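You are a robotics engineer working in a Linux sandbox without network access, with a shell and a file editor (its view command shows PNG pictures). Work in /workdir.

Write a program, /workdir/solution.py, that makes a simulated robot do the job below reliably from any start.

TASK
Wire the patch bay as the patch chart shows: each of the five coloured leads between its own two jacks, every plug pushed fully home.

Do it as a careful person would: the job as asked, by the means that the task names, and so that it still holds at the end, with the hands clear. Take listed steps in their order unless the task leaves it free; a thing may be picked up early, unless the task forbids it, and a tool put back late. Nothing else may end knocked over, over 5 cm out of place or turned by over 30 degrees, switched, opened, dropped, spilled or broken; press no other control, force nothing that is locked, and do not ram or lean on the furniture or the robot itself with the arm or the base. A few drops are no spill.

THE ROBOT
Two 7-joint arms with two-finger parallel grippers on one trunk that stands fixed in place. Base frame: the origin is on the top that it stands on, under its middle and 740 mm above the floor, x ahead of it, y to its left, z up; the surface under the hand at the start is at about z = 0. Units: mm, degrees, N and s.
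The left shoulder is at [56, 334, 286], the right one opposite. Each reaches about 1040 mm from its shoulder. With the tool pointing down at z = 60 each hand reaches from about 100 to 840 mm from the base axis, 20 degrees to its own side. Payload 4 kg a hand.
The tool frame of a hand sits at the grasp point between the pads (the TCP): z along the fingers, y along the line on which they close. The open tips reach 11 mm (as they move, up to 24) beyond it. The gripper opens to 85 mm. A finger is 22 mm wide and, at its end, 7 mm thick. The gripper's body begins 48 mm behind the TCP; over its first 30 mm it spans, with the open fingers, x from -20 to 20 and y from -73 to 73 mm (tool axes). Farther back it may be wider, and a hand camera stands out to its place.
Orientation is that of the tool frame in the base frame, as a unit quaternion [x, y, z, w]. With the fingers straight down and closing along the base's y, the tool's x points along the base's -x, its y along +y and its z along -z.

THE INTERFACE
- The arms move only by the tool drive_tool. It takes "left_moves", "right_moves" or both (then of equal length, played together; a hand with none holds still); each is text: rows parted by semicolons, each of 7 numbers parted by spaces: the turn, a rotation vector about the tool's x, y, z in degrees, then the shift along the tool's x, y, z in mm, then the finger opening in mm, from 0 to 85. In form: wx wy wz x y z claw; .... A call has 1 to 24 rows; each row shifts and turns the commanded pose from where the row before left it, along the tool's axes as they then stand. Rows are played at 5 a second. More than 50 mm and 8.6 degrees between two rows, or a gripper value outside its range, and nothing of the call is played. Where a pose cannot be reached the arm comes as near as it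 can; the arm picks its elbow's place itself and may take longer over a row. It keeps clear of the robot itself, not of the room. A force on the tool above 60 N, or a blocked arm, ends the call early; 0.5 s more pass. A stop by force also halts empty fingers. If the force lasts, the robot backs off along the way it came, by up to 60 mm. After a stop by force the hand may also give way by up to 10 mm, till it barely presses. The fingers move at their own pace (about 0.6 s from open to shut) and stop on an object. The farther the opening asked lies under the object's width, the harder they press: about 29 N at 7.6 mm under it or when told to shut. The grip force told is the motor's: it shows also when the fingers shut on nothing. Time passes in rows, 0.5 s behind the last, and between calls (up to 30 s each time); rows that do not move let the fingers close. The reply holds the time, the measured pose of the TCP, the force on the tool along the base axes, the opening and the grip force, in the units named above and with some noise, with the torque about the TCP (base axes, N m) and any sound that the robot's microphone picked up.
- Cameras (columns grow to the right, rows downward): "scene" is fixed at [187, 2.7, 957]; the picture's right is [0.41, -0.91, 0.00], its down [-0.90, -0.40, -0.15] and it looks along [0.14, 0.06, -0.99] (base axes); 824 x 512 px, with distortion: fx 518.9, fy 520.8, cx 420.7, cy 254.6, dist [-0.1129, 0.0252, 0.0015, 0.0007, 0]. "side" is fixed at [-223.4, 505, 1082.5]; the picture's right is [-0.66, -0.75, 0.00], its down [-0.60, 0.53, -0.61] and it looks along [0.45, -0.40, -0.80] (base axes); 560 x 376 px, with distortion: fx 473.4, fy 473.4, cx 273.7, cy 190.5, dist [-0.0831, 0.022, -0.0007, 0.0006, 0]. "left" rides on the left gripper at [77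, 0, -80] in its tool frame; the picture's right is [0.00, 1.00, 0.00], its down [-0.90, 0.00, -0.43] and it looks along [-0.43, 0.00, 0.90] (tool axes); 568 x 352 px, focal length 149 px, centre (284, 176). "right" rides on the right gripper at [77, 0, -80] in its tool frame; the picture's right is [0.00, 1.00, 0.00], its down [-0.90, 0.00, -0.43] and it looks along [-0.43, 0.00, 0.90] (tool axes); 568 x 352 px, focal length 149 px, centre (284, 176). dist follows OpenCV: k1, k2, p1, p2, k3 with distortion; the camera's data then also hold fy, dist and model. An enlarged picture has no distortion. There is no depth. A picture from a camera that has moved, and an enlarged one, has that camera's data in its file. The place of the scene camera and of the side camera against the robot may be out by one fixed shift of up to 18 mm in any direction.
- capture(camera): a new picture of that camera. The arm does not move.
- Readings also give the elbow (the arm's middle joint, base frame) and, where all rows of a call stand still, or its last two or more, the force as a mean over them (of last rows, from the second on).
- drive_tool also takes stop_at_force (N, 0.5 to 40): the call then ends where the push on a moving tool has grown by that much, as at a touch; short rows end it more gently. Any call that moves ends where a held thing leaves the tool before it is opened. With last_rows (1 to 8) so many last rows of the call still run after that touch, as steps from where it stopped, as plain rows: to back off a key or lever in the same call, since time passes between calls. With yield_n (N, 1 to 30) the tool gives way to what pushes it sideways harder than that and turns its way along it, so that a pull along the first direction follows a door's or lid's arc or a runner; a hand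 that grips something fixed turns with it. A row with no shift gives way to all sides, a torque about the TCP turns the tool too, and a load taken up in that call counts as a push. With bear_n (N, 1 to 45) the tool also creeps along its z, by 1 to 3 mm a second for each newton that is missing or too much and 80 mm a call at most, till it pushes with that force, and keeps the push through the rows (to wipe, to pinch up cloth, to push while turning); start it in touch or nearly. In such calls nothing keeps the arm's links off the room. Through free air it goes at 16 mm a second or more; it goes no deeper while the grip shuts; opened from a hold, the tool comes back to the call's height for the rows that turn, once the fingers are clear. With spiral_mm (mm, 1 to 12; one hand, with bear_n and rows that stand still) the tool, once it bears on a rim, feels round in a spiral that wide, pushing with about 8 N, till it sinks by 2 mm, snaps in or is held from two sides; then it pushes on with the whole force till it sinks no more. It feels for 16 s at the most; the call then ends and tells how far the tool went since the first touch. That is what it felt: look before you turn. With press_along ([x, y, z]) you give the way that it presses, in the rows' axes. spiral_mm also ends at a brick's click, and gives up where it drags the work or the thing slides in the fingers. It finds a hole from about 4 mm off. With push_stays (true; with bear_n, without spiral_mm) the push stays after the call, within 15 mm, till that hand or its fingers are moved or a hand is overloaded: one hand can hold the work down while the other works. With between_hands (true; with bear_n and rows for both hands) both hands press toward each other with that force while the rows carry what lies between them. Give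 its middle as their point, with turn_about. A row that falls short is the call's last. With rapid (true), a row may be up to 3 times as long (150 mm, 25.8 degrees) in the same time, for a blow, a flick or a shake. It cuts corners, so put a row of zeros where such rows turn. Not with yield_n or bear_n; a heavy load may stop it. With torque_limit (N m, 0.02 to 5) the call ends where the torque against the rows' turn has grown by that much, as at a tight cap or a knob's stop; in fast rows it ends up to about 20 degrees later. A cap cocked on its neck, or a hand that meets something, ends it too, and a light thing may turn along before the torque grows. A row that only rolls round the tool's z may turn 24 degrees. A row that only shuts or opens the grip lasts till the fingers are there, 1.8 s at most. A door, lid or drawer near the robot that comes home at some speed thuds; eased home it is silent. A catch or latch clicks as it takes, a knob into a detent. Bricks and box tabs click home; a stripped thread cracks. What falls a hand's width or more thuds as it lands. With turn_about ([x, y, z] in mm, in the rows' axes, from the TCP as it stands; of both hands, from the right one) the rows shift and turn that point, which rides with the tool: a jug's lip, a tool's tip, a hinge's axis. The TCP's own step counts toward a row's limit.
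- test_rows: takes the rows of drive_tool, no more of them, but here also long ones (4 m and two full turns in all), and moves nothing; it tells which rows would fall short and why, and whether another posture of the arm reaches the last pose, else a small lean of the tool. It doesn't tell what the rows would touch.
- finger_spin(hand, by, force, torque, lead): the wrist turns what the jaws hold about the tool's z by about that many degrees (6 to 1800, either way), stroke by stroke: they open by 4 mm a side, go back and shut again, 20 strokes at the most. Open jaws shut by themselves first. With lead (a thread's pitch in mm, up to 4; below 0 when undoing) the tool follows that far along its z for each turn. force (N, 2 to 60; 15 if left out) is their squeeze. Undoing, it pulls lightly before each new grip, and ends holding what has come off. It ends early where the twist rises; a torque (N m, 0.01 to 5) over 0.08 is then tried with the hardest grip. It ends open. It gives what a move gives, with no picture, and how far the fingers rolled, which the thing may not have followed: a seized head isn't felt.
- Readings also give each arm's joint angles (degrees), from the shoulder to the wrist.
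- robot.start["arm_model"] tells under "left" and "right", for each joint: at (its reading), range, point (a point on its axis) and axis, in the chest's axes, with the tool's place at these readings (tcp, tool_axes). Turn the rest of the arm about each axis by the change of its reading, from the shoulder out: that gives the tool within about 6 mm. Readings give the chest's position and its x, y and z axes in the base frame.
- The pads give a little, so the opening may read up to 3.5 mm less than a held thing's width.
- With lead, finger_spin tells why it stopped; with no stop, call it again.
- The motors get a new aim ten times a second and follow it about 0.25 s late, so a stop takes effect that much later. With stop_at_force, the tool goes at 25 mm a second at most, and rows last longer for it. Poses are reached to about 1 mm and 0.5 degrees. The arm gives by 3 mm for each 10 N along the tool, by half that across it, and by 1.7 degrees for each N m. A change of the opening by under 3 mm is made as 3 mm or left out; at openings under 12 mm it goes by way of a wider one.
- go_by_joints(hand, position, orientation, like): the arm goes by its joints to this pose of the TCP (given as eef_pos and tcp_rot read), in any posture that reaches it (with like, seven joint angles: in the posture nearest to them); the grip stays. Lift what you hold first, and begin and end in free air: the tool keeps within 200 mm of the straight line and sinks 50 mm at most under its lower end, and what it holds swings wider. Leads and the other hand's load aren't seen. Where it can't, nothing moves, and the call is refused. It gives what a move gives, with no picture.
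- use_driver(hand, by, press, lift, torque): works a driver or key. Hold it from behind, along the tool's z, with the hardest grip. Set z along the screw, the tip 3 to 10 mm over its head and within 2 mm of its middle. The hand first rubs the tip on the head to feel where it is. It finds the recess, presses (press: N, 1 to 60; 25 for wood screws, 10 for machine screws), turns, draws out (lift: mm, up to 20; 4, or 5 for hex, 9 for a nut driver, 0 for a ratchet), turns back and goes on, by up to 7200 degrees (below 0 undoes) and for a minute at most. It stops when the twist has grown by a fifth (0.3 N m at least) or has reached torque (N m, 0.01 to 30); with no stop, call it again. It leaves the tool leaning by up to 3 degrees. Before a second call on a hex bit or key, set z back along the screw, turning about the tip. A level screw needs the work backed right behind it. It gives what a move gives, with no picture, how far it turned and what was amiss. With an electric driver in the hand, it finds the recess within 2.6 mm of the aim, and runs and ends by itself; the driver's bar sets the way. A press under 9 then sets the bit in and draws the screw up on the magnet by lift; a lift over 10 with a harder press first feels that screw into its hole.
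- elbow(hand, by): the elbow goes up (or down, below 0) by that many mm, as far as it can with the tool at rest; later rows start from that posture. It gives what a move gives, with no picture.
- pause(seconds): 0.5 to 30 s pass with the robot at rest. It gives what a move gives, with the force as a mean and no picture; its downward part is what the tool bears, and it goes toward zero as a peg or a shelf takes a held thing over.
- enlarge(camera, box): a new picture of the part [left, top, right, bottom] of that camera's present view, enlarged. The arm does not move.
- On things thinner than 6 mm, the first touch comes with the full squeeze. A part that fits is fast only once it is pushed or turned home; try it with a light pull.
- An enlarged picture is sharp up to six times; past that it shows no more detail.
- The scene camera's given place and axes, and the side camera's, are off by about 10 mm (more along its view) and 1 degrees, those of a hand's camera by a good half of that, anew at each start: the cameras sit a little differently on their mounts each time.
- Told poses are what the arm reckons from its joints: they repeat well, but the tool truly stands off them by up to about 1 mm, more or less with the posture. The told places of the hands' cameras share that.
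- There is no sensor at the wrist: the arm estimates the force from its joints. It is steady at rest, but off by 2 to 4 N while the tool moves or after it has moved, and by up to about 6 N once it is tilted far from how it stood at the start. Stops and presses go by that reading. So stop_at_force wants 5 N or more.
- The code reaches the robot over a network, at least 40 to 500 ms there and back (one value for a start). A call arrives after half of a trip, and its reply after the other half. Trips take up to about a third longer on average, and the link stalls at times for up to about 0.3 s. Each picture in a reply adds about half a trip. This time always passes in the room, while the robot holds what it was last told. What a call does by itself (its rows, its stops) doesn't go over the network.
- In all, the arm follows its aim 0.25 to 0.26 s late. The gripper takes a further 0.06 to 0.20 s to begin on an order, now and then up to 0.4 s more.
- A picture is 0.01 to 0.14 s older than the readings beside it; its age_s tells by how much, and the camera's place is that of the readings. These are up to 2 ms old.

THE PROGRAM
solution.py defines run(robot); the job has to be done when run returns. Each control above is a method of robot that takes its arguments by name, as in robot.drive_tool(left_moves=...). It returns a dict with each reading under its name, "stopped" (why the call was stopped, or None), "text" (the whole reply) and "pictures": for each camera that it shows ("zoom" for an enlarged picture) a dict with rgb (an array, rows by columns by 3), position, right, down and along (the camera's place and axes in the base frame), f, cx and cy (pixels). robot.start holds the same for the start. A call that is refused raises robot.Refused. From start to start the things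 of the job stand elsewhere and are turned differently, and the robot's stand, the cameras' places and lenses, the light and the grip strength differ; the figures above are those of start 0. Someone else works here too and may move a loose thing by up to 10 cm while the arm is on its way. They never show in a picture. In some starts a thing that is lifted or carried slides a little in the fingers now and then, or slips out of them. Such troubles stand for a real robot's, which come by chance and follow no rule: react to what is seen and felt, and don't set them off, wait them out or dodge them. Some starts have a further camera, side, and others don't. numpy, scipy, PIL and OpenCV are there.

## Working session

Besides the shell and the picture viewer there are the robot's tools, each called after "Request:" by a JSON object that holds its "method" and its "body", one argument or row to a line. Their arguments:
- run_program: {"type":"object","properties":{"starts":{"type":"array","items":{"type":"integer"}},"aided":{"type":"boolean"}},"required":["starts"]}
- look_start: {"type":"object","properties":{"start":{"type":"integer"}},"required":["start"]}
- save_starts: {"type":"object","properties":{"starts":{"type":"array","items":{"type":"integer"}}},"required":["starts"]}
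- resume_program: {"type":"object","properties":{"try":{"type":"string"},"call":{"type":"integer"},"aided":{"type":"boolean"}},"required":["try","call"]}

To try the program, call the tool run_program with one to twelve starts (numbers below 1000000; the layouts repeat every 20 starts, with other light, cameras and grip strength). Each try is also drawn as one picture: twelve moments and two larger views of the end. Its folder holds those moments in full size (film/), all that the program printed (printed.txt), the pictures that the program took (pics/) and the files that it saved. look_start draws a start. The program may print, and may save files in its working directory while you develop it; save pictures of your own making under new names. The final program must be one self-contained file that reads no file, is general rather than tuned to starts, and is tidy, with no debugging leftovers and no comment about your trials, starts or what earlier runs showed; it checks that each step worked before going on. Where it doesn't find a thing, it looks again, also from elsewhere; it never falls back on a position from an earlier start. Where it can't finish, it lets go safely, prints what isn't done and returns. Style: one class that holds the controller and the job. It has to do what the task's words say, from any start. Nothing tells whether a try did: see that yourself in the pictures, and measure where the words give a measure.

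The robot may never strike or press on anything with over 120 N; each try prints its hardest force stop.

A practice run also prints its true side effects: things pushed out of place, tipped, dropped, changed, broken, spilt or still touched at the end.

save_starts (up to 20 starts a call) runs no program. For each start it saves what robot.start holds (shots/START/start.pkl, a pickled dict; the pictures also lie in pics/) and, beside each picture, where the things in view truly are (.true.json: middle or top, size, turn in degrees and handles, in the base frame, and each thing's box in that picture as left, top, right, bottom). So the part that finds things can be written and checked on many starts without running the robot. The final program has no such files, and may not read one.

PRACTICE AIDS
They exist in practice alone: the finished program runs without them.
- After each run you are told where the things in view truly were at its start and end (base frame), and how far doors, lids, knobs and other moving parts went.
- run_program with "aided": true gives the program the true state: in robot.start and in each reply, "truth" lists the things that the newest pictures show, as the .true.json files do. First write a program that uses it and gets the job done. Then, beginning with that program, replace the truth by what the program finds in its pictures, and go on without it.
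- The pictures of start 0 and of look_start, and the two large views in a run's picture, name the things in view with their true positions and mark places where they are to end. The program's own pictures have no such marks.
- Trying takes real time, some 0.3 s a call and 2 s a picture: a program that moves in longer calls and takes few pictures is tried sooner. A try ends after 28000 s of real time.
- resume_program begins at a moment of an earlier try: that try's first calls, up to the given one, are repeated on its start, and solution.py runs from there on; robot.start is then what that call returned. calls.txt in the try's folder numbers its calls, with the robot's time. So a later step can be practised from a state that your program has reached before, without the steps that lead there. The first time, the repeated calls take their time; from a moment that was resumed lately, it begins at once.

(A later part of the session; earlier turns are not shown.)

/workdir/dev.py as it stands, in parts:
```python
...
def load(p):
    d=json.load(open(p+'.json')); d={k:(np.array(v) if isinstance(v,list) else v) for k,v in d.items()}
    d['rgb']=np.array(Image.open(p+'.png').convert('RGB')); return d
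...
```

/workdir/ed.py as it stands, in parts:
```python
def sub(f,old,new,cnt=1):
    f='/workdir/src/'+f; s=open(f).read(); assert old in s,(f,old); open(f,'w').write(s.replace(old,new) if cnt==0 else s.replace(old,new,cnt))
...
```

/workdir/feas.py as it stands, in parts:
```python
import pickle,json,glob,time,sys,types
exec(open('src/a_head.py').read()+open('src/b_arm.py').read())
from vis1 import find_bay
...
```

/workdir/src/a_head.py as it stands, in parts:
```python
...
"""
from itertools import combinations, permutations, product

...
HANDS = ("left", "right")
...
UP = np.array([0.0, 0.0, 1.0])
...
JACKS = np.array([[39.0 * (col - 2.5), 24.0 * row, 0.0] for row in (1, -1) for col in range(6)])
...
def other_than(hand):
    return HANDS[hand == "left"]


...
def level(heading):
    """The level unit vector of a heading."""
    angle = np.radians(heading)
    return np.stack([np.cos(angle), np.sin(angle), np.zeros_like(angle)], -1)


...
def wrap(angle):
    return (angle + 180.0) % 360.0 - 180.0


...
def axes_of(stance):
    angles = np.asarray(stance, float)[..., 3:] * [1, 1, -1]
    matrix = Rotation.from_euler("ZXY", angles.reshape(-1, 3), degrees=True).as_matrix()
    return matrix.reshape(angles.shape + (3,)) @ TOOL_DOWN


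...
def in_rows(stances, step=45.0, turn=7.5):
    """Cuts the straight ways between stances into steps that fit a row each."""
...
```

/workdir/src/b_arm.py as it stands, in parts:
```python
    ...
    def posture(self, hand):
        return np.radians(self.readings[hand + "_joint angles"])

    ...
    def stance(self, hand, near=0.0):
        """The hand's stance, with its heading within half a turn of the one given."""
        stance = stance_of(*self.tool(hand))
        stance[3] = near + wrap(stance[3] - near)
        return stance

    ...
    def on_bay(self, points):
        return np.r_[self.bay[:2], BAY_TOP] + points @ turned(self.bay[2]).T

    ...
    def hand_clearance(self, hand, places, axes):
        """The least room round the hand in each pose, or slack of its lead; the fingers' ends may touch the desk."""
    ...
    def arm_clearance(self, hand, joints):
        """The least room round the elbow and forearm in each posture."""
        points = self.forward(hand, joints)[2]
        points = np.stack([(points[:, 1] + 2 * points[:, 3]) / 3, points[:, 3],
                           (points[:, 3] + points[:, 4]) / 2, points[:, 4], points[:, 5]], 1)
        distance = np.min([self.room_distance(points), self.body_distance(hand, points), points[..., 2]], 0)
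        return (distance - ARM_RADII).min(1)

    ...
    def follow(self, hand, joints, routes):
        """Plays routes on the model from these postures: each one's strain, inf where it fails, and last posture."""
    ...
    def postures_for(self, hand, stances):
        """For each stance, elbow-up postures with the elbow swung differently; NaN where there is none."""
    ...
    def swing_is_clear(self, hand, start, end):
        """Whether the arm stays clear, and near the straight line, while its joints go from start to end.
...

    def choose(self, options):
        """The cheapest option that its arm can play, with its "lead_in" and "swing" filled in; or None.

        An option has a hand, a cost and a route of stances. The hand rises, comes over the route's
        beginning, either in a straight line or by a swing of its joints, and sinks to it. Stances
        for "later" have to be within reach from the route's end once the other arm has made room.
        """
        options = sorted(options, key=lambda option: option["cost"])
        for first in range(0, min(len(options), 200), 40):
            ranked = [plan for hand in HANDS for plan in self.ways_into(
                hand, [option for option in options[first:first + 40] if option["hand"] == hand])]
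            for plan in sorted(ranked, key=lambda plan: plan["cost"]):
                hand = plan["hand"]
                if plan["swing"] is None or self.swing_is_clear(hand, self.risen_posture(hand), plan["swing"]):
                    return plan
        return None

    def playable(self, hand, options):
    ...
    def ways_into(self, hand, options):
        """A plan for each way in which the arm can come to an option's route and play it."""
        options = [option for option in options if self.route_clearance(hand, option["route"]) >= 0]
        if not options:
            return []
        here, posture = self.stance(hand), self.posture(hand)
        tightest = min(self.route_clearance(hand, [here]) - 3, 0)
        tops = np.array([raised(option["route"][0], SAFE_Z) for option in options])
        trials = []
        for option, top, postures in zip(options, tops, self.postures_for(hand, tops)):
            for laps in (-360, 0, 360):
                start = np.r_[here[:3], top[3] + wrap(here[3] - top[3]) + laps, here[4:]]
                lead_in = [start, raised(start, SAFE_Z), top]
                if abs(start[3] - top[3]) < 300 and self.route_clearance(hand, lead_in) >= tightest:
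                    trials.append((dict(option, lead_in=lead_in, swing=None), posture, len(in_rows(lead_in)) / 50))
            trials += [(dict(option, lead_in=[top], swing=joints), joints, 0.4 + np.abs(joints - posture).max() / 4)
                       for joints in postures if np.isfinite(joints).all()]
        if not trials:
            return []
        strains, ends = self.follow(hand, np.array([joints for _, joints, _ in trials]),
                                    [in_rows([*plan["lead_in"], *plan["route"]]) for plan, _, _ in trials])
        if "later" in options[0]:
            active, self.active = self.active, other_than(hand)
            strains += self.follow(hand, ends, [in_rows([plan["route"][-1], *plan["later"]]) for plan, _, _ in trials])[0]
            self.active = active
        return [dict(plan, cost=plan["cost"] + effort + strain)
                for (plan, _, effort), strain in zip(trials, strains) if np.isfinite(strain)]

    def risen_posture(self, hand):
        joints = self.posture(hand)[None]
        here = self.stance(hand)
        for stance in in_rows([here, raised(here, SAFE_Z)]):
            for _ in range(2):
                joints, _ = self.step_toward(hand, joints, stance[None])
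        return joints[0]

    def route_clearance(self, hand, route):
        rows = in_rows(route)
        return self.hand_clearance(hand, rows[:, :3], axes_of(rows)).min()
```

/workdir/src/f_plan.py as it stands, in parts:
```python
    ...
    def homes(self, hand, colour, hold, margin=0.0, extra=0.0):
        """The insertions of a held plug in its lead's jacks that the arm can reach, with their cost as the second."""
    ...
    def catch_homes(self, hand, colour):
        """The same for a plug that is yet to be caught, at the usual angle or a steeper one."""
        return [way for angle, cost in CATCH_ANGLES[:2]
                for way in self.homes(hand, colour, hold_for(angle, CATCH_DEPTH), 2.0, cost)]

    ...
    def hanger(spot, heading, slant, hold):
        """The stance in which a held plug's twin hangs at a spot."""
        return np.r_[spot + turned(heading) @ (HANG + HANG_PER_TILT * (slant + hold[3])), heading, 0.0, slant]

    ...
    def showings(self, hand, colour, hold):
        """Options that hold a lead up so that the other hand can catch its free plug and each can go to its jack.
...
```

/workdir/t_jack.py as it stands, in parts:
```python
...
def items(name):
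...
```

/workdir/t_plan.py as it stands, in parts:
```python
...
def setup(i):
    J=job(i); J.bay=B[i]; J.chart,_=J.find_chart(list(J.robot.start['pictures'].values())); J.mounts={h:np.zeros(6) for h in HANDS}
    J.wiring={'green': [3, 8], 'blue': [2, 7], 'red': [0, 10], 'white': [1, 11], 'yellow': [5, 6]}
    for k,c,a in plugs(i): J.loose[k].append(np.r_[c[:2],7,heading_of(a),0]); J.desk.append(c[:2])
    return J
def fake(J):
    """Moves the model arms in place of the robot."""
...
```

```bash
cd /workdir; cat src/z_dev.py; cat t_plan.py; cat build.sh; cat x2.py
```

```text
import pickle, time, functools, traceback
np.set_printoptions(precision=1, suppress=True, linewidth=200)
MAX_PLACES = 10


class Proxy:
    def __init__(self, robot):
        self._r = robot; self.start = robot.start; self.Refused = robot.Refused; self.n = 0; self.zooms = 0; self.truth = None; self.t = 0
    def __getattr__(self, name):
        def call(**kw):
            try: r = getattr(self._r, name)(**kw)
            except self.Refused as e:
                print("    !! refused after call", self.n, name, str(e)[:400], {k: np.round(v, 2).tolist() for k, v in kw.items() if k in ("position", "like")}); raise
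            self.n += 1
            self.t = r.get("t", self.t); self.truth = r.get("truth", self.truth)
            if name == "enlarge": self.zooms += 1
            if r.get("stopped") and "stop_at_force" not in kw: print("    !! call", self.n, r["stopped"])
            if "heard" in r["text"] and "snap" not in r["text"]: print("    !! call", self.n, r["text"][r["text"].index("heard"):][:60])
            return r
        return call


class Dev(PatchBayJob):
    pics = []
    places = 0
    STATE = "openings parked active casts print_map mounts bay chart wiring seated loose desk setbacks proud".split()
    def say(self, *a): print(f"[{self.robot.n} t{self.robot.t:.0f} r{time.time()-self.t0:.0f}]", *a, flush=True)
    def true_plugs(self, colour):
        return [t for t in self.robot.truth or [] if t["name"] == colour + " plug"]
    def photograph(self, hand, points, radius):
        p = super().photograph(hand, points, radius)
        self.pics.append(dict(p, rgb=None, zoom=self.robot.zooms, call=self.robot.n, hand=hand, tool=self.tool(hand), truth=self.robot.truth, bay=self.bay.copy(), tag=getattr(self, "tag", None)))
        self.tag = None
        return p
    def calibrate(self, hand):
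        ok = super().calibrate(hand); self.say("calib", hand, ok, "res", np.round(np.max(getattr(self, "last_quality", 0)), 2), np.round(self.mounts.get(hand, 0), 2).tolist(), self.bay); return ok
    def survey(self, target, *a, **k):
        ok = super().survey(target, *a, **k)
        self.say("survey", self.active, self.in_bay(target[:3])[:2].round(), "" if ok else "SURVEY FAILED", " ".join(k[0] + str(np.r_[self.in_bay(p[:3]) + UP * BAY_TOP, wrap(p[3] - self.bay[2]), p[4]].round().astype(int).tolist()).replace(" ", "") for k, v in self.loose.items() for p in v)); return ok
    def wire(self, colour, variety=0.0):
        self.states[self.robot.n] = pickle.dumps({k: getattr(self, k) for k in self.STATE})
        self.places += 1
        if self.places > MAX_PLACES: raise RuntimeError("dev cap")
        self.colour = colour; self.say("WIRE", colour); super().wire(colour, variety)
    def best_pick(self, plugs):
        plan = super().best_pick(plugs)
        if plan: self.say(" pick", plan["hand"], "cost %.1f" % plan["cost"], "angle", plan["grasp"]["hold"][3], "roll", plan["grasp"]["roll"], "head %.0f" % wrap(plan["route"][3][3] - self.bay[2]), "swing" * (plan["swing"] is not None))
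        else: self.say(" NO PICK", plugs)
        return plan
    def begin(self, plan):
        r = super().begin(plan)
        if "spot" in plan: self.say(" show", plan["hand"], "first", plan["first"], {h[0]: (w["jack"], round(wrap(w["stance"][3] - self.bay[2])), int(w["hold"][3]), "anew" * ("anew" in w)) for h, w in plan["ways"].items()}, "cost %.1f" % plan["cost"], "heads %.0f/%.0f" % (wrap(plan["route"][0][3] - self.bay[2]), wrap(plan["stance"][3] - self.bay[2])), "z %.0f slant %.0f" % (plan["spot"][2], plan["route"][0][5]), "swing" * (plan["swing"] is not None), "" if r else "FAILED")
        elif not r: self.say("  BEGIN FAILED", plan["hand"], plan["swing"] is not None, self.stance(plan["hand"]), plan["route"][0], self.readings["stopped"])
        return r
    def park(self, hand):
        super().park(hand)
        if hand not in self.parked: self.say("  PARK FAILED", hand, self.stance(hand), self.readings[hand + "_joint angles"])
    def lift(self, hand):
        super().lift(hand)
        if self.readings["stopped"] or self.tool(hand)[0][2] < 400 or not self.holds_plug(hand): self.say("  LIFT", self.stance(hand), self.readings["stopped"], self.readings[hand + "_contact_force"], self.readings[hand + "_opening"])
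    def find_hanging(self, pictures, colour, near, reach, least):
        r = super().find_hanging(pictures, colour, near, reach, least); p, fit, edges, every = self.last_hang; tr = ""
        for q in self.pics[-2:]: q["tag"] = ("hang", colour, near, reach)
        for t in self.true_plugs(colour):
            d = plug_points(p, (10,))[0] - t["centre"]
            if t["centre"][2] < 400: tr = ("true tilt", t.get("tilt"), "err", d @ turned(self.stance(self.active)[3]))
        self.say("  hang", "NONE" * (r is None), "off", (p[:3] - near) @ turned(self.stance(self.active)[3]), "tilt %.0f fit %.2f edges %.2f" % (p[4] + 90, fit, edges), np.round(every, 2).tolist(), *tr); return r
    def catch(self, hand, *a):
        r = super().catch(hand, *a)
        if r is None: self.say("  CATCH FAILED", self.trail[-5:])
        else: self.say("  caught angle", r[3], "head %.0f" % wrap(self.stance(hand)[3] - self.bay[2]), self.stance(hand)[4:])
        return r
    def hand_over(self, hand, low): self.say("  HAND OVER"); super().hand_over(hand, low)
    def take_seated(self, jack): self.say("  PULL", jack); return super().take_seated(jack)
    def sight(self, plan, colour):
        r = super().sight(plan, colour)
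        if r is None: self.say("  NOT SIGHTED", self.loose[colour], self.readings["stopped"])
        return r
    def take(self, plan, plug):
        g = super().take(plan, plug)
        if g is None: self.say("  TAKE FAILED", self.trail[-5:], plug)
        return g
    def drive(self, hand, rows, **guard):
        r = super().drive(hand, rows, **guard); self.trail = getattr(self, "trail", [])[-8:] + [(self.robot.n, round(self.readings[hand + "_opening"]), round(self.readings[hand + "_eef_pos"][2]), "stop" * (not r))]; return r
    def rise_of(self, views, jack):
        r = super().rise_of(views, jack); self.rises.append("%d:%.0f/%.2f" % (jack, *r)); return r
    def inspect(self):
        self.rises = []; old = set(self.seated); super().inspect(); self.say("inspect", " ".join(self.rises), "STRUCK" * bool(old - set(self.seated)), old - set(self.seated) or "", self.proud or "")
    def measure_hold(self, hand, hold):
        self.tag = ("hold", self.colour, hold); r = super().measure_hold(hand, hold); h = self.last_hold[0]
        place, axes = self.tool(hand); tr = ""
        for t in self.true_plugs(self.colour):
            c = (np.array(t["centre"]) - place) @ axes
            if np.linalg.norm(c) < 60: tr = ("true", t.get("tilt"), "dcentre", held_point(h, 10) - c)
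        self.hold_text = (h - hold, "%.2f" % self.last_hold[2], "tilt %.1f" % np.degrees(np.arccos(-(axes @ hold_way(h))[2])), *tr)
        if r is None or self.last_hold[2] < 1.15 or abs(h[3] - hold[3]) > 10: self.say("  HOLD", "NONE" * (r is None), *self.hold_text)
        return r
    def line_up(self, hand, jack, hold):
        r = super().line_up(hand, jack, hold); self.line_text = (jack, self.bay, np.round(self.last_quality, 2).tolist(), *getattr(self, "hold_text", ()))
        if r is None: self.say("  LINE UP FAILED", *self.line_text, self.readings[hand + "_opening"])
        return r
    def enter(self, hand, home, offsets):
        self.last_tips = []; r = super().enter(hand, home, offsets)
        if r is None: self.tag = "stuck"; self.photograph(hand, home[:3] - 25 * UP, 45.0)
        if r is None or np.abs(r - home).max() > 0: self.say("  ENTER", "MISSED" if r is None else ((r - home)[:3] @ turned(home[3]))[:2], np.array(self.last_tips), *self.line_text)
        return r
    def push_home(self, hand, home):
        r = super().push_home(hand, home)
        if not r: self.tag = "stuck"; self.photograph(hand, home[:3] - 25 * UP, 45.0)
        self.say("  push" if r else "  PUSH FAILED", np.array(self.last_push), *getattr(self, "line_text", ())[:1], "head %.0f" % wrap(home[3] - self.bay[2]), *getattr(self, "hold_text", ())); return r
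    def wiring_order(self):
        r = super().wiring_order(); self.say("order", " ".join("%s%.1f" % (c[0], self.last_costs[c, frozenset(r[:k])] ** (2 / 3)) for k, c in enumerate(r))); return r
    def lay_down(self, hand): super().lay_down(hand); self.say("  LAID DOWN", self.in_bay(self.tool(hand)[0]))
    def look_for_bay(self, hand):
        old = self.bay.copy(); r = super().look_for_bay(hand)
        if np.abs(self.bay - old).max() > 4: self.say("  BAY", r, self.bay - old, "%.2f" % self.last_quality)
        return r


def resumed(robot, name, call):
    J = Dev.__new__(Dev); P = Proxy(robot); now = robot.start
    P.start = pickle.load(open(f"/workdir/runs/{name}/log.pkl", "rb")).get("start") or pickle.load(open(f"/workdir/shots/{name.split('start')[1]}/start.pkl", "rb"))
    J.__init__(P); J.readings = now; P.n = call; J.t0 = time.time(); J.pics = []; J.states = {}
    states = pickle.load(open(f"/workdir/runs/{name}/log.pkl", "rb"))["states"]
    for k, v in pickle.loads(states[max(c for c in states if c <= call)]).items(): setattr(J, k, v)
    return J


def finish(J, todo):
    try:
        todo()
    except Exception:
        print(traceback.format_exc()[-900:] if "dev cap" not in traceback.format_exc() else "DEV CAP")
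    pickle.dump({"pics": J.pics, "states": J.states, "start": J.robot.start}, open("log.pkl", "wb"))
    J.say("END seated", len(J.seated), "places", J.places)


def run(robot):
    J = Dev(Proxy(robot)); J.t0 = time.time(); J.pics = []; J.states = {}
    finish(J, J.run)
from dev import *
from t_col import plugs
B=pickle.load(open('bays.pkl','rb'))
def setup(i):
    J=job(i); J.bay=B[i]; J.chart,_=J.find_chart(list(J.robot.start['pictures'].values())); J.mounts={h:np.zeros(6) for h in HANDS}
    J.wiring={'green': [3, 8], 'blue': [2, 7], 'red': [0, 10], 'white': [1, 11], 'yellow': [5, 6]}
    for k,c,a in plugs(i): J.loose[k].append(np.r_[c[:2],7,heading_of(a),0]); J.desk.append(c[:2])
    return J
def fake(J):
    """Moves the model arms in place of the robot."""
    J.readings=dict(J.readings,stopped=None); J.log=[]; J.swings=0
    def put(hand,q):
        p,a,_,_=J.forward(hand,q[None]); J.readings[hand+'_joint angles']=np.degrees(q); J.readings[hand+'_eef_pos']=p[0]; J.readings[hand+'_tcp_rot']=Rotation.from_matrix(a[0]).as_quat()
    def move(hand,stances,step=45.0,turn=7.5,**g):
        q=J.posture(hand)[None]
        for s in in_rows([J.stance(hand,stances[0][3]),*stances]):
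            for _ in range(4): q,e=J.step_toward(hand,q,s[None])
        put(hand,q[0])
        if e[0]>3: J.log.append('MISS%.0f'%e[0])
        return e[0]<3
    def ask(control,**k):
        if control=='go_by_joints': put(k['hand'],np.radians(k['like'])); J.swings+=1
        return J.readings
    def fingers(hand,o): J.openings[hand]=o; J.readings[hand+'_opening']=max(o,14)
    J.move,J.ask,J.set_fingers=move,ask,fingers
    park=J.park
    def park2(h):
        park(h)
        if h not in J.parked: J.log.append('PARKFAIL')
    J.park=park2
if __name__=='__main__':
  for i in map(int,sys.argv[1:]):
    J=setup(i); rng=np.random.default_rng(i); fake(J); print('start',i,flush=True)
    for h in HANDS: J.take_turn(h)
    rel=lambda s:'%.0f'%wrap(s[3]-J.bay[2])
    if 'ORD' in os.environ: order=[{c[0]:c for c in HUES}[x] for x in os.environ['ORD']]
    else:
        t0=time.time(); order=J.wiring_order(); print('  order',' '.join('%s%.1f'%(c[0],J.last_costs[c,frozenset(order[:k])]**(2/3)) for k,c in enumerate(order)),'%.0fs'%(time.time()-t0))
    for k in order:
        t0=time.time(); line=f'  {k:7s}'
        try:
            pl=J.best_pick(J.loose[k]); h=J.active; o=other_than(h); hold=pl['grasp']['hold']
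            line+=f"{h[0]} c{pl['cost']:.1f} a{hold[3]:.0f} r{pl['grasp']['roll']:.0f} h{rel(pl['route'][3])}"
            J.begin(pl); J.move(h,pl['route'][:4]); J.set_fingers(h,0); J.loose[k]=[]; J.lift(h); line+=f" lift{J.tool(h)[0][2]:.0f}"
            def catch(o,k,sh,options):
                J.active=o; ca=J.choose(options)
                J.log.append(f"| show first {sh['first'][0]} j{sh['ways'][sh['first']]['jack']} c{sh['cost']:.1f} {rel(sh['route'][0])}/{rel(sh['stance'])} z{sh['spot'][2]:.0f} s{sh['route'][0][5]:.0f}"+' sw'*(sh['swing'] is not None))
                if not ca: J.log.append('NOCATCH'); return None
                J.begin(ca); J.move(o,ca['route'][:2]); w=J.playable(o,J.catch_ways(np.r_[sh['spot']+rng.uniform(-1,1,3)*[25,45,12]+[0,0,12],rng.uniform(0,360),-90+rng.choice([4,4,32])],sh['stance']))
                if not w: J.log.append('NOWAY'); return None
                J.log.append(f"| catch c{ca['cost']:.1f} {rel(ca['route'][3])}>{rel(w['route'][3])} a{w['hold'][3]:.0f}"); J.move(o,w['route']); J.set_fingers(o,0); return w['hold']
            def plug_in(h,k,j,hold,anchor):
                J.anchor=anchor; n=J.swings; r=J.stand_over(h,j,hold) if firm(hold) else None; J.anchor=None; J.log.append('RESWING'*(J.swings>n))
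                if not r: J.log.append('| NOIN'); return False
                J.log.append(f"| in{j} {rel(r[2])}"); J.move(h,r); J.seated[j]=k; return True
            J.catch,J.plug_in=catch,plug_in
            hold=J.seat_first(k,hold); (j,)=J.open_jacks(k); assert plug_in(J.active,k,j,hold,J.seated_plug(sum(J.wiring[k])-j)[:3]); J.let_go(J.active); J.log.append('SETB%d'%len(J.setbacks)*bool(J.setbacks)); J.setbacks=[]
        except (TypeError,ValueError,AssertionError) as e:
            line+=' FAILED '+repr(e)[:20]; pickle.dump(dict({a:getattr(J,a) for a in 'readings openings parked active seated setbacks loose'.split()},hold=locals().get('hold')),open(f'/tmp/fail_{i}_{k}.pkl','wb')); J.loose[k]=[]; J.seated.update({j:k for j in J.wiring[k]})
            for h in HANDS: J.let_go(h); J.take_turn(h)
        print(line,' '.join(J.log),'%.0fs'%(time.time()-t0),flush=True); J.log.clear()
#!/bin/sh
cat src/[a-y]_*.py src/z_dev.py $1 > solution.py && python -c "import solution"


def run(robot):
    s = robot.start; out = []
    print({k: s[k] for k in ("left_eef_pos", "right_eef_pos", "left_contact_force", "right_contact_force", "left_ft_torque", "right_ft_torque", "left_opening", "right_opening")})
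    for cam in ("left", "right"):
        r = robot.enlarge(camera=cam, box=[184, 60, 384, 184]); robot.capture(camera=cam)
    for t in r["truth"]: print(t["name"], t["centre"], t.get("tilt"), t.get("corners"))
    for cam in ("scene", "side"):
        p = robot.capture(camera=cam)["pictures"][cam]; p = {k: np.array(v) if isinstance(v, list) else v for k, v in p.items()}
        x, y = project(p, np.array([390.0, 270, 70])); w = 60 if cam == "scene" else 50
        robot.enlarge(camera=cam, box=[int(x - w * 1.5), int(y - w), int(x + w * 1.5), int(y + w)])
```

```bash
cd /workdir; ls -la /tmp/fail_*; cat dev.py; cat t_dbg.py
```

```text
-rw-r--r-- 1 agent agent 3103343 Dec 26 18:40 /tmp/fail_10_green.pkl
-rw-r--r-- 1 agent agent 3102915 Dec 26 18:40 /tmp/fail_10_red.pkl
-rw-r--r-- 1 agent agent 3102805 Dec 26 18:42 /tmp/fail_13_blue.pkl
-rw-r--r-- 1 agent agent 3102671 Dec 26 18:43 /tmp/fail_14_yellow.pkl
-rw-r--r-- 1 agent agent 3102796 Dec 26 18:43 /tmp/fail_15_blue.pkl
-rw-r--r-- 1 agent agent 3102799 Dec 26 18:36 /tmp/fail_2_blue.pkl
-rw-r--r-- 1 agent agent 3102934 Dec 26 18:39 /tmp/fail_8_green.pkl
import pickle,json,glob,time,sys,types,os
src=''.join(open(f).read() for f in sorted(glob.glob('/workdir/src/[a-y]_*.py')))
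exec(compile(src,'solution','exec'))
from PIL import Image
def load(p):
    d=json.load(open(p+'.json')); d={k:(np.array(v) if isinstance(v,list) else v) for k,v in d.items()}
    d['rgb']=np.array(Image.open(p+'.png').convert('RGB')); return d
def truth(i):
    th={}
    for f in sorted(glob.glob(f'/workdir/shots/{i}/pics/*.true.json')):
        for t in json.load(open(f))['things']: th[(t['name'],tuple(t['centre']))]=t
    return list(th.values())
def job(i):
    s=pickle.load(open(f'/workdir/shots/{i%20}/start.pkl','rb')); return PatchBayJob(types.SimpleNamespace(start=s))
np.set_printoptions(precision=2,suppress=True,linewidth=160)
def runlog(name):
    d=glob.glob(f'/workdir/runs/{name}*')[0] if not os.path.isdir(f'/workdir/runs/{name}') else f'/workdir/runs/{name}'
    L=pickle.load(open(d+'/log.pkl','rb')); fs=sorted(glob.glob(d+'/pics/*_zoom.png'),key=lambda f:int(os.path.basename(f).split('_')[0]))
    for p in L['pics']: p['file']=fs[p['zoom']-1] if p['zoom']<=len(fs) else None
    return L
def rgb(p):
    if p['rgb'] is None: p['rgb']=np.array(Image.open(p['file']).convert('RGB'))
    return p
def montage(ims,cols,w=480,labels=None,out='/workdir/v/a.png'):
    h=int(w*352/568); T=[]
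    for k,im in enumerate(ims):
        c=cv2.resize(np.ascontiguousarray(im[...,::-1]),(w,h),interpolation=cv2.INTER_AREA if w<568 else cv2.INTER_CUBIC)
        if labels: cv2.putText(c,str(labels[k]),(4,14),0,0.5,(0,255,255),1)
        T.append(c)
    while len(T)%cols: T.append(np.zeros_like(T[0]))
    cv2.imwrite(out,np.vstack([np.hstack(T[i:i+cols]) for i in range(0,len(T),cols)]))
def show(name,calls,cols=4,w=480):
    P=[p for p in runlog(name)['pics'] if p['call'] in calls and p['file']]
    montage([rgb(p)['rgb'] for p in P],cols,w,[p['call'] for p in P])
from dev import *
S=pickle.load(open('pairs.pkl','rb')); ims=[]; lab=[]
for arg in sys.argv[1:]:
    i,k=arg.split(':'); s=S[int(i)]; J=job(int(s['name'].split('start')[1])); J.bay=s['bay']; J.chart=s['chart']; J.wiring=s['wiring']
    pics=[dict(rgb(s['a'])),dict(rgb(s['b']))]
    F=J.find_plugs(pics,k); fit_of,tints=J.plug_scorer(pics,k)
    print(arg,[(p.round(1).tolist(),round(float(f),2),round(float(e),2)) for p,f,e in F])
    for t in s['true']:
        if t['name']==k+' plug':
            best=None
            for turn in (90,-90):
                p=np.r_[t['centre'],t['yaw']+turn,t.get('tilt',90)-90]; p[:3]-=10*pin_way(p)
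                q,e=J.search(lambda x:fit_of(x,0),p,[2,2,2,3,3]); q,e=J.search(lambda x:fit_of(x,1),q,[1,1,1,2,2])
                if best is None or e>best[1]: best=(q,e)
            print('    from truth',t['centre'],best[0].round(1),'f %.2f e %.2f'%(fit_of(best[0][None])[0],best[1]))
    for p,t in zip(pics,tints):
        im=p['rgb'].copy()
        for q,f,e in F:
            a=project(p,plug_points(q,(-18,18,48))).round().astype(int); cv2.line(im,tuple(a[0]),tuple(a[2]),(255,0,255),1); cv2.circle(im,tuple(a[2]),2,(0,255,255),-1)
        for r in J.barrel_rays(p,t): cv2.circle(im,tuple(project(p,p['position']+100*r).round().astype(int)),3,(0,0,255),-1)
        ims+=[im,(np.dstack([t[...,0],t[...,0],t[...,1]])*255).astype(np.uint8)]; lab+=[arg,'']
montage(ims,4,480,lab)
```

```bash
cd /workdir; cat > t_f.py <<'E'
from t_plan import *
for arg in sys.argv[1:]:
    i,k=arg.split('_'); J=setup(int(i)); fake(J); S=pickle.load(open(f'/tmp/fail_{arg}.pkl','rb')); hold=S.pop('hold')
    for a,v in S.items(): setattr(J,a,v)
    J.readings=dict(J.readings); fake(J)
    h=J.active; o=other_than(h); print(arg,h,hold,J.seated,J.stance(h),J.stance(o),J.parked, len(J.setbacks))
    rel=lambda s:round(wrap(s[3]-J.bay[2]))
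    for who,H in ((h,J.homes(h,k,hold)),(h,J.catch_homes(h,k)),(o,J.catch_homes(o,k))):
        print(' ',who,[(w['jack'],rel(w['stance']),int(w['hold'][3]),round(float(w['cost']),1),round(float(w['beside_twin']),1)) for w in sorted(H,key=lambda w:w['cost'])[:8]])
    t0=time.time(); O=J.showings(h,k,hold); print(len(O),time.time()-t0)
    O=sorted(O,key=lambda o:o['cost'])
    for n in range(0,len(O),40):
        R=J.ways_into(h,O[n:n+40]); 
        print('  ',n,'%.1f'%O[n]['cost'],sum('anew' in x['ways'][h] for x in O[n:n+40]),'clear',sum(J.route_clearance(h,x['route'])>=0 for x in O[n:n+40]),'ways',len(R),'ok',sum(p['swing'] is None or J.swing_is_clear(h,J.risen_posture(h),p['swing']) for p in R))
E
OMP_NUM_THREADS=1 OPENBLAS_NUM_THREADS=1 python t_f.py 2_blue 13_blue 14_yellow
```

```text
2_blue right [ 0.93  0.   22.25 66.    0.  ] {1: 'white', 11: 'white', 0: 'red', 10: 'red', 8: 'green', 3: 'green'} [224.79 -17.24 480.   130.    -0.    24.  ] [129.06 586.23 400.   106.    -0.     0.  ] {'left'} 0
  right []
  right [(2, 90, 45, 0.5, 0.5), (2, 75, 45, 1.1, 1.1), (2, 90, 35, 1.3, 1.3), (2, 105, 45, 2.9, 2.9)]
  left [(7, -135, 45, 0.1, 0.1), (7, -120, 45, 0.1, 0.1), (7, -150, 45, 0.1, 0.1), (7, -165, 45, 0.2, 0.2), (7, -105, 45, 0.4, 0.4), (7, -135, 35, 0.9, 0.9), (7, -120, 35, 0.9, 0.9), (7, -150, 35, 1.0, 1.0)]
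0 0.5400874614715576
13_blue right [-1.68  0.   22.7  55.    0.  ] {1: 'white', 11: 'white', 0: 'red', 10: 'red', 8: 'green', 3: 'green'} [174.5   95.06 480.   119.    -0.    35.  ] [130.56 585.43 400.    94.     0.     0.  ] {'left'} 0
  right []
  right [(2, 90, 45, 0.5, 0.5), (2, 75, 45, 1.1, 1.1), (2, 90, 35, 1.3, 1.3), (2, 105, 45, 3.9, 3.9), (2, -90, 35, 9.8, inf)]
  left [(7, -135, 45, 0.1, 0.1), (7, -120, 45, 0.1, 0.1), (7, -150, 45, 0.1, 0.1), (7, -165, 45, 0.2, 0.2), (7, -135, 35, 0.9, 0.9), (7, -120, 35, 0.9, 0.9), (7, -150, 35, 1.0, 1.0), (7, -165, 35, 1.1, 1.1)]
0 0.5739610195159912
14_yellow right [-1.68  0.   22.7  55.    0.  ] {2: 'blue', 7: 'blue', 8: 'green', 3: 'green', 0: 'red', 10: 'red', 11: 'white', 1: 'white'} [ 209.3  -221.11  480.   -178.     -0.     -0.  ] [126.26 586.26 400.    81.25   0.    -0.  ] {'left'} 0
  right [(5, 15, 55, 0.0, 0.0), (5, 30, 55, 0.0, 0.0), (5, 45, 55, 0.0, 0.0), (5, 60, 55, 0.6, 0.6), (5, 105, 55, 1.6, 1.6), (5, 120, 55, 1.9, 1.9), (6, -105, 55, 2.1, 2.1), (5, 0, 55, 2.5, 2.5)]
  right [(5, 30, 45, 0.0, 0.0), (5, 45, 45, 0.0, 0.0), (5, 15, 45, 0.0, 0.0), (5, 60, 45, 0.0, 0.0), (5, 75, 45, 0.5, 0.5), (5, 45, 35, 0.6, 0.6), (5, 30, 35, 0.7, 0.7), (5, 60, 35, 0.7, 0.7)]
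  left [(5, 105, 45, 0.2, 0.2), (5, 120, 45, 0.3, 0.3), (5, 90, 45, 0.5, 0.5), (5, 75, 45, 1.0, 1.0), (5, 105, 35, 1.0, 1.0), (5, 120, 35, 1.1, 1.1), (5, 90, 35, 1.2, 1.2), (5, 60, 45, 1.4, 1.4)]
121 0.7483267784118652
   0 5.0 0 clear 0 ways 0 ok 0
   40 6.9 0 clear 0 ways 0 ok 0
   80 8.4 0 clear 0 ways 0 ok 0
   120 12.0 0 clear 0 ways 0 ok 0
```

```bash
cd /workdir; cat > t_f2.py <<'E'
from t_plan import *
from collections import Counter
for arg in sys.argv[1:]:
    i,k=arg.split('_'); J=setup(int(i)); fake(J); S=pickle.load(open(f'/tmp/fail_{arg}.pkl','rb')); hold=S.pop('hold')
    for a,v in S.items(): setattr(J,a,v)
    J.readings=dict(J.readings); fake(J)
    h=J.active; o=other_than(h); print(arg,h,hold,J.bay,J.chart)
    rel=lambda s:round(wrap(s[3]-J.bay[2]))
    R=J.reachable
    def reach(hand,choices,stance_in=lambda c:c['stance']):
        r=R(hand,choices,stance_in)
        if choices and 'spot' in choices[0]:
            st=np.array([stance_in(c) for c in choices]); 
            print('   ',hand,len(choices),'->',len(r),'hand clear',(J.hand_clearance(hand,st[:,:3],axes_of(st))>=0).sum(), Counter((c['first'],round(wrap(stance_in(c)[3]))) for c in choices).most_common(8))
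            if not r: print(st[::len(st)//6].round())
        return r
    J.reachable=reach
    O=sorted(J.showings(h,k,hold),key=lambda o:o['cost'])
    for x in O[:120:12]:
        rows=in_rows(x['route']); c=J.hand_clearance
        cl=[J.route_clearance(h,[s]) for s in x['route']]
        print(x['first'],np.array(x['route']).round().tolist(),np.round(cl),round(J.route_clearance(h,x['route'])))
E
OMP_NUM_THREADS=1 OPENBLAS_NUM_THREADS=1 python t_f2.py 2_blue 14_yellow
```

```text
2_blue right [ 0.93  0.   22.25 66.    0.  ] [ 373.  272. -134.] [ 542.73   71.72 -138.56]
    right 120 -> 9 hand clear 120 [(('right', -44), 60), (('right', -59), 36), (('right', -29), 24)]
    right 9 -> 9 hand clear 9 [(('right', -59), 5), (('right', -44), 4)]
    left 9 -> 0 hand clear 0 [(('right', -180), 7), (('right', 152), 2)]
[[238. 269. 259. 180.   0. -45.]
 [238. 269. 179. 180.   0. -45.]
 [238. 269. 219. 180.   0. -45.]
 [257. 346. 179. 152.   0. -45.]
 [257. 346. 219. 152.   0. -45.]
 [238. 269. 179. 180.   0. -45.]
 [238. 269. 219. 180.   0. -45.]
 [238. 269. 179. 180.   0. -45.]
 [238. 269. 219. 180.   0. -45.]]
14_yellow right [-1.68  0.   22.7  55.    0.  ] [238.25  45.5  -83.75] [490.56 -10.95 -92.05]
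    right 390 -> 300 hand clear 336 [(('left', -125), 78), (('left', -152), 66), (('left', -98), 66), (('left', -180), 42), (('left', -70), 42), (('right', 171), 36), (('right', -174), 36), (('left', -42), 24)]
    right 300 -> 121 hand clear 187 [(('left', -125), 78), (('left', -152), 66), (('left', -98), 66), (('left', -180), 35), (('left', -70), 35), (('left', -42), 20)]
    left 121 -> 121 hand clear 121 [(('left', 66), 32), (('left', 81), 32), (('left', 36), 22), (('left', 21), 12), (('left', 6), 12), (('left', 51), 11)]
left [[294.0, -107.0, 550.0, -70.0, 0.0, -45.0], [330.0, -206.0, 260.0, -70.0, 0.0, -45.0], [184.0, 143.0, 260.0, -189.0, 0.0, -55.0], [184.0, 143.0, 83.0, -189.0, 0.0, -55.0]] [196. 145.  31.   9.] -34
left [[265.0, -110.0, 550.0, -98.0, 0.0, -45.0], [251.0, -215.0, 260.0, -98.0, 0.0, -45.0], [184.0, 143.0, 260.0, -189.0, 0.0, -55.0], [184.0, 143.0, 83.0, -189.0, 0.0, -55.0]] [267.  62.  31.   9.] -48
left [[218.0, -77.0, 550.0, -152.0, 0.0, -45.0], [124.0, -126.0, 260.0, -152.0, 0.0, -45.0], [184.0, 143.0, 260.0, -189.0, 0.0, -55.0], [184.0, 143.0, 83.0, -189.0, 0.0, -55.0]] [163.  48.  31.   9.] -84
left [[265.0, -110.0, 550.0, -98.0, 0.0, -45.0], [251.0, -215.0, 260.0, -98.0, 0.0, -45.0], [184.0, 143.0, 260.0, -189.0, 0.0, -55.0], [184.0, 143.0, 83.0, -189.0, 0.0, -55.0]] [267.  62.  31.   9.] -48
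left [[266.0, -103.0, 531.0, -98.0, 0.0, -10.0], [251.0, -215.0, 220.0, -98.0, 0.0, -45.0], [184.0, 143.0, 220.0, -189.0, 0.0, -55.0], [184.0, 143.0, 83.0, -189.0, 0.0, -55.0]] [291.  60.  35.   9.] -57
left [[266.0, -103.0, 531.0, -98.0, 0.0, -10.0], [251.0, -215.0, 220.0, -98.0, 0.0, -45.0], [184.0, 143.0, 220.0, -189.0, 0.0, -55.0], [184.0, 143.0, 83.0, -189.0, 0.0, -55.0]] [291.  60.  35.   9.] -57
left [[318.0, -91.0, 550.0, -42.0, 0.0, -45.0], [396.0, -162.0, 260.0, -42.0, 0.0, -45.0], [184.0, 143.0, 260.0, -189.0, 0.0, -55.0], [184.0, 143.0, 83.0, -189.0, 0.0, -55.0]] [97.  9. 31.  9.] -21
left [[265.0, -110.0, 510.0, -98.0, 0.0, -45.0], [251.0, -215.0, 220.0, -98.0, 0.0, -45.0], [184.0, 143.0, 220.0, -189.0, 0.0, -55.0], [184.0, 143.0, 83.0, -189.0, 0.0, -55.0]] [237.  60.  35.   9.] -57
left [[294.0, -107.0, 510.0, -70.0, 0.0, -45.0], [330.0, -206.0, 220.0, -70.0, 0.0, -45.0], [184.0, 143.0, 220.0, -189.0, 0.0, -55.0], [184.0, 143.0, 83.0, -189.0, 0.0, -55.0]] [196. 145.  35.   9.] -42
left [[266.0, -103.0, 531.0, -98.0, 0.0, -10.0], [251.0, -215.0, 220.0, -98.0, 0.0, -45.0], [184.0, 143.0, 220.0, -189.0, 0.0, -55.0], [184.0, 143.0, 83.0, -189.0, 0.0, -55.0]] [291.  60.  35.   9.] -57
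```

```bash
cd /workdir; cat > t_f3.py <<'E'
from t_plan import *
arg='2_blue'
i,k=arg.split('_'); J=setup(int(i)); fake(J); S=pickle.load(open(f'/tmp/fail_{arg}.pkl','rb')); hold=S.pop('hold')
for a,v in S.items(): setattr(J,a,v)
J.readings=dict(J.readings); fake(J)
h=J.active
for hd in (180,152,125,97):
  for z in (165,245):
    spot=J.on_bay(JACKS[2])*[1,1,0]+150*level(hd)+z*UP
    for head in (-44,-80,-120,-10):
      for sl in (-45,-10,15):
        s=J.hanger(spot,head,sl,hold); P=J.postures_for(h,s[None])[0]; ok=np.isfinite(P[:,0])
        print(hd,z,s.round(),'hand %.0f'%J.hand_clearance(h,s[:3],axes_of(s)),'arm',J.arm_clearance(h,P[ok]).round() if ok.any() else None)
E
OMP_NUM_THREADS=1 OPENBLAS_NUM_THREADS=1 python t_f3.py | awk 'NR<=12 || (NR>48 && NR<=72)'
```

```text
180 165 [297. 228. 471. -44.   0. -45.] hand 158 arm [ 64.  32. 103.   7. 102.]
180 165 [292. 233. 493. -44.   0. -10.] hand 244 arm None
180 165 [288. 236. 508. -44.   0.  15.] hand 193 arm None
180 165 [264. 210. 471. -80.   0. -45.] hand 196 arm [ 51.   7.  96. -33. 143.]
180 165 [263. 217. 493. -80.   0. -10.] hand 217 arm None
180 165 [262. 222. 508. -80.   0.  15.] hand 191 arm None
180 165 [ 224.  218.  471. -120.    0.  -45.] hand 160 arm [ 80.  60. 100.  28. 126.]
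180 165 [ 227.  224.  493. -120.    0.  -10.] hand 181 arm None
180 165 [ 230.  228.  508. -120.    0.   15.] hand 187 arm None
180 165 [313. 259. 471. -10.   0. -45.] hand 218 arm None
180 165 [306. 260. 493. -10.   0. -10.] hand 245 arm None
180 165 [301. 261. 508. -10.   0.  15.] hand 201 arm None
125 165 [361. 351. 471. -44.   0. -45.] hand 208 arm None
125 165 [356. 356. 493. -44.   0. -10.] hand 205 arm None
125 165 [352. 359. 508. -44.   0.  15.] hand 125 arm None
125 165 [328. 333. 471. -80.   0. -45.] hand 224 arm [102.  71. 136.  47. 144.]
125 165 [327. 340. 493. -80.   0. -10.] hand 197 arm None
125 165 [326. 345. 508. -80.   0.  15.] hand 129 arm None
125 165 [ 288.  340.  471. -120.    0.  -45.] hand 161 arm [146. 117. 114. 101. 121.]
125 165 [ 291.  347.  493. -120.    0.  -10.] hand 156 arm None
125 165 [ 294.  351.  508. -120.    0.   15.] hand 140 arm None
125 165 [377. 382. 471. -10.   0. -45.] hand 235 arm None
125 165 [370. 383. 493. -10.   0. -10.] hand 196 arm None
125 165 [365. 384. 508. -10.   0.  15.] hand 129 arm None
125 245 [361. 351. 551. -44.   0. -45.] hand 208 arm None
125 245 [356. 356. 573. -44.   0. -10.] hand 205 arm None
125 245 [352. 359. 588. -44.   0.  15.] hand 153 arm None
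125 245 [328. 333. 551. -80.   0. -45.] hand 236 arm [119. 109. 138. 105. 155.]
125 245 [327. 340. 573. -80.   0. -10.] hand 197 arm None
125 245 [326. 345. 588. -80.   0.  15.] hand 156 arm None
125 245 [ 288.  340.  551. -120.    0.  -45.] hand 182 arm [154. 128. 153. 118. 114.]
125 245 [ 291.  347.  573. -120.    0.  -10.] hand 156 arm None
125 245 [ 294.  351.  588. -120.    0.   15.] hand 140 arm None
125 245 [377. 382. 551. -10.   0. -45.] hand 235 arm None
125 245 [370. 383. 573. -10.   0. -10.] hand 197 arm None
125 245 [365. 384. 588. -10.   0.  15.] hand 156 arm None
```

```bash
cd /workdir; cat ed.py; cat > /tmp/e1.py <<'E'
from ed import *
sub('a_head.py','from itertools import combinations, permutations, product','from itertools import combinations, islice, permutations, product')
sub('b_arm.py','''        options = sorted(options, key=lambda option: option["cost"])
        for first in range(0, min(len(options), 200), 40):
            ranked = [plan for hand in HANDS for plan in self.ways_into(
                hand, [option for option in options[first:first + 40] if option["hand"] == hand])]
            for plan in sorted(ranked, key=lambda plan: plan["cost"]):
                hand = plan["hand"]
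                if plan["swing"] is None or self.swing_is_clear(hand, self.risen_posture(hand), plan["swing"]):
                    return plan
        return None
''','''        for batch in self.clear_batches(hand, options):
            for plan in sorted(self.ways_into(hand, batch), key=lambda plan: plan["cost"]):
                if plan["swing"] is None or self.swing_is_clear(hand, self.risen_posture(hand), plan["swing"]):
                    return plan
        return None
''')
sub('b_arm.py','''    def choose(self, options):
        """The cheapest option that its arm can play, with its "lead_in" and "swing" filled in; or None.

        An option has a hand, a cost and a route of stances.''','''    def clear_batches(self, hand, options):
        """The cheapest of the options whose routes leave the hand room, some at a time."""
        clear = (option for option in sorted(options, key=lambda option: option["cost"])
                 if self.route_clearance(hand, option["route"]) >= 0)
        return islice(iter(lambda: list(islice(clear, 40)), []), 5)

    def choose(self, hand, options):
        """The cheapest option that the arm can play, with its "hand", "lead_in" and "swing" filled in; or None.

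        An option has a cost and a route of stances.''')
sub('b_arm.py','''        options = sorted(options, key=lambda option: option["cost"])
        for first in range(0, min(len(options), 200), 40):
            clear = [option for option in options[first:first + 40] if self.route_clearance(hand, option["route"]) >= 0]
            if clear:
                routes = [in_rows([self.stance(hand, option["route"][0][3]), *option["route"]]) for option in clear]
                costs, _ = self.follow(hand, np.tile(self.posture(hand), (len(clear), 1)), routes)
                if np.isfinite(costs).any():
                    return clear[np.argmin(costs + [option["cost"] for option in clear])]
        return None
''','''        for batch in self.clear_batches(hand, options):
            routes = [in_rows([self.stance(hand, option["route"][0][3]), *option["route"]]) for option in batch]
            costs, _ = self.follow(hand, np.tile(self.posture(hand), (len(batch), 1)), routes)
            if np.isfinite(costs).any():
                return batch[np.argmin(costs + [option["cost"] for option in batch])]
        return None
''')
sub('b_arm.py','''        options = [option for option in options if self.route_clearance(hand, option["route"]) >= 0]
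        if not options:
            return []
        here, posture''','''        here, posture''')
sub('b_arm.py','''[dict(plan, cost=plan["cost"] + effort + strain)''','''[dict(plan, hand=hand, cost=plan["cost"] + effort + strain)''')
E
PYTHONPATH=. python /tmp/e1.py; grep -n 'choose(\|"hand"\|hand=' src/*.py | grep -v z_dev
```

```text
def sub(f,old,new,cnt=1):
    f='/workdir/src/'+f; s=open(f).read(); assert old in s,(f,old); open(f,'w').write(s.replace(old,new) if cnt==0 else s.replace(old,new,cnt))
def between(f,a,b,new):
    f='/workdir/src/'+f; s=open(f).read(); i=s.index(a); j=s.index(b,i) if b else len(s); open(f,'w').write(s[:i]+new+s[j:])
src/b_arm.py:209:    def choose(self, hand, options):
src/b_arm.py:210:        """The cheapest option that the arm can play, with its "hand", "lead_in" and "swing" filled in; or None.
src/b_arm.py:253:        return [dict(plan, hand=hand, cost=plan["cost"] + effort + strain)
src/c_move.py:49:                self.readings = self.ask("go_by_joints", hand=hand, position=places[k].tolist(),
src/c_move.py:60:        hand = plan["hand"]
src/c_move.py:80:                    options.append({"hand": hand, "route": [stance], "cost": abs(bearing - 75 * side) / 20})
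src/c_move.py:81:        plan = self.choose(options)
src/d_see.py:41:                    options.append({"hand": hand, "route": route, "cost": slant / 30 + self.loop_cost(stance[None])[0]})
src/d_see.py:49:        plan = self.choose(options)
src/e_plugs.py:249:                if not self.choose(options):
src/e_plugs.py:252:            plan = self.choose(options)
src/f_plan.py:60:        return [{"hand": hand, "plug": plug, "grasp": grasp, "cost": cost + grasp["cost"],
src/f_plan.py:173:            options += [dict(pair, hand=hand, spot=spot, stance=stance, cost=cost + extra,
src/f_plan.py:192:            options += [{"hand": hand, "route": self.catch_route(stance, 150), "later": self.onward(stance, home),
src/g_job.py:9:        hand, where = plan["hand"], plan["plug"][:3]
src/g_job.py:21:        hand, route = plan["hand"], plan["route"]
src/g_job.py:49:        plan = self.choose(options)
src/g_job.py:113:        plan = self.choose([dict(way, hand=hand, route=[self.over(way["stance"]), way["stance"]]) for way in ways])
src/g_job.py:208:            showing = self.holds_plug(hand) and self.choose(self.showings(hand, colour, hold))
src/g_job.py:212:            shown = self.choose(options) and self.begin(showing) and self.holds_plug(hand)
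src/g_job.py:254:        plan = self.choose(self.picks(hand, plugs))
src/g_job.py:257:            better = self.choose(options)
src/g_job.py:260:                plan = self.choose(options)
src/g_job.py:350:            plan = self.choose([option for option in options if option["cost"] < 3])
src/z_test1.py:15:        plan = J.choose(o)
src/z_test1.py:21:        plan = J.choose(J.views_of(hand, target, 400.0, (0.0, 20.0)))
```

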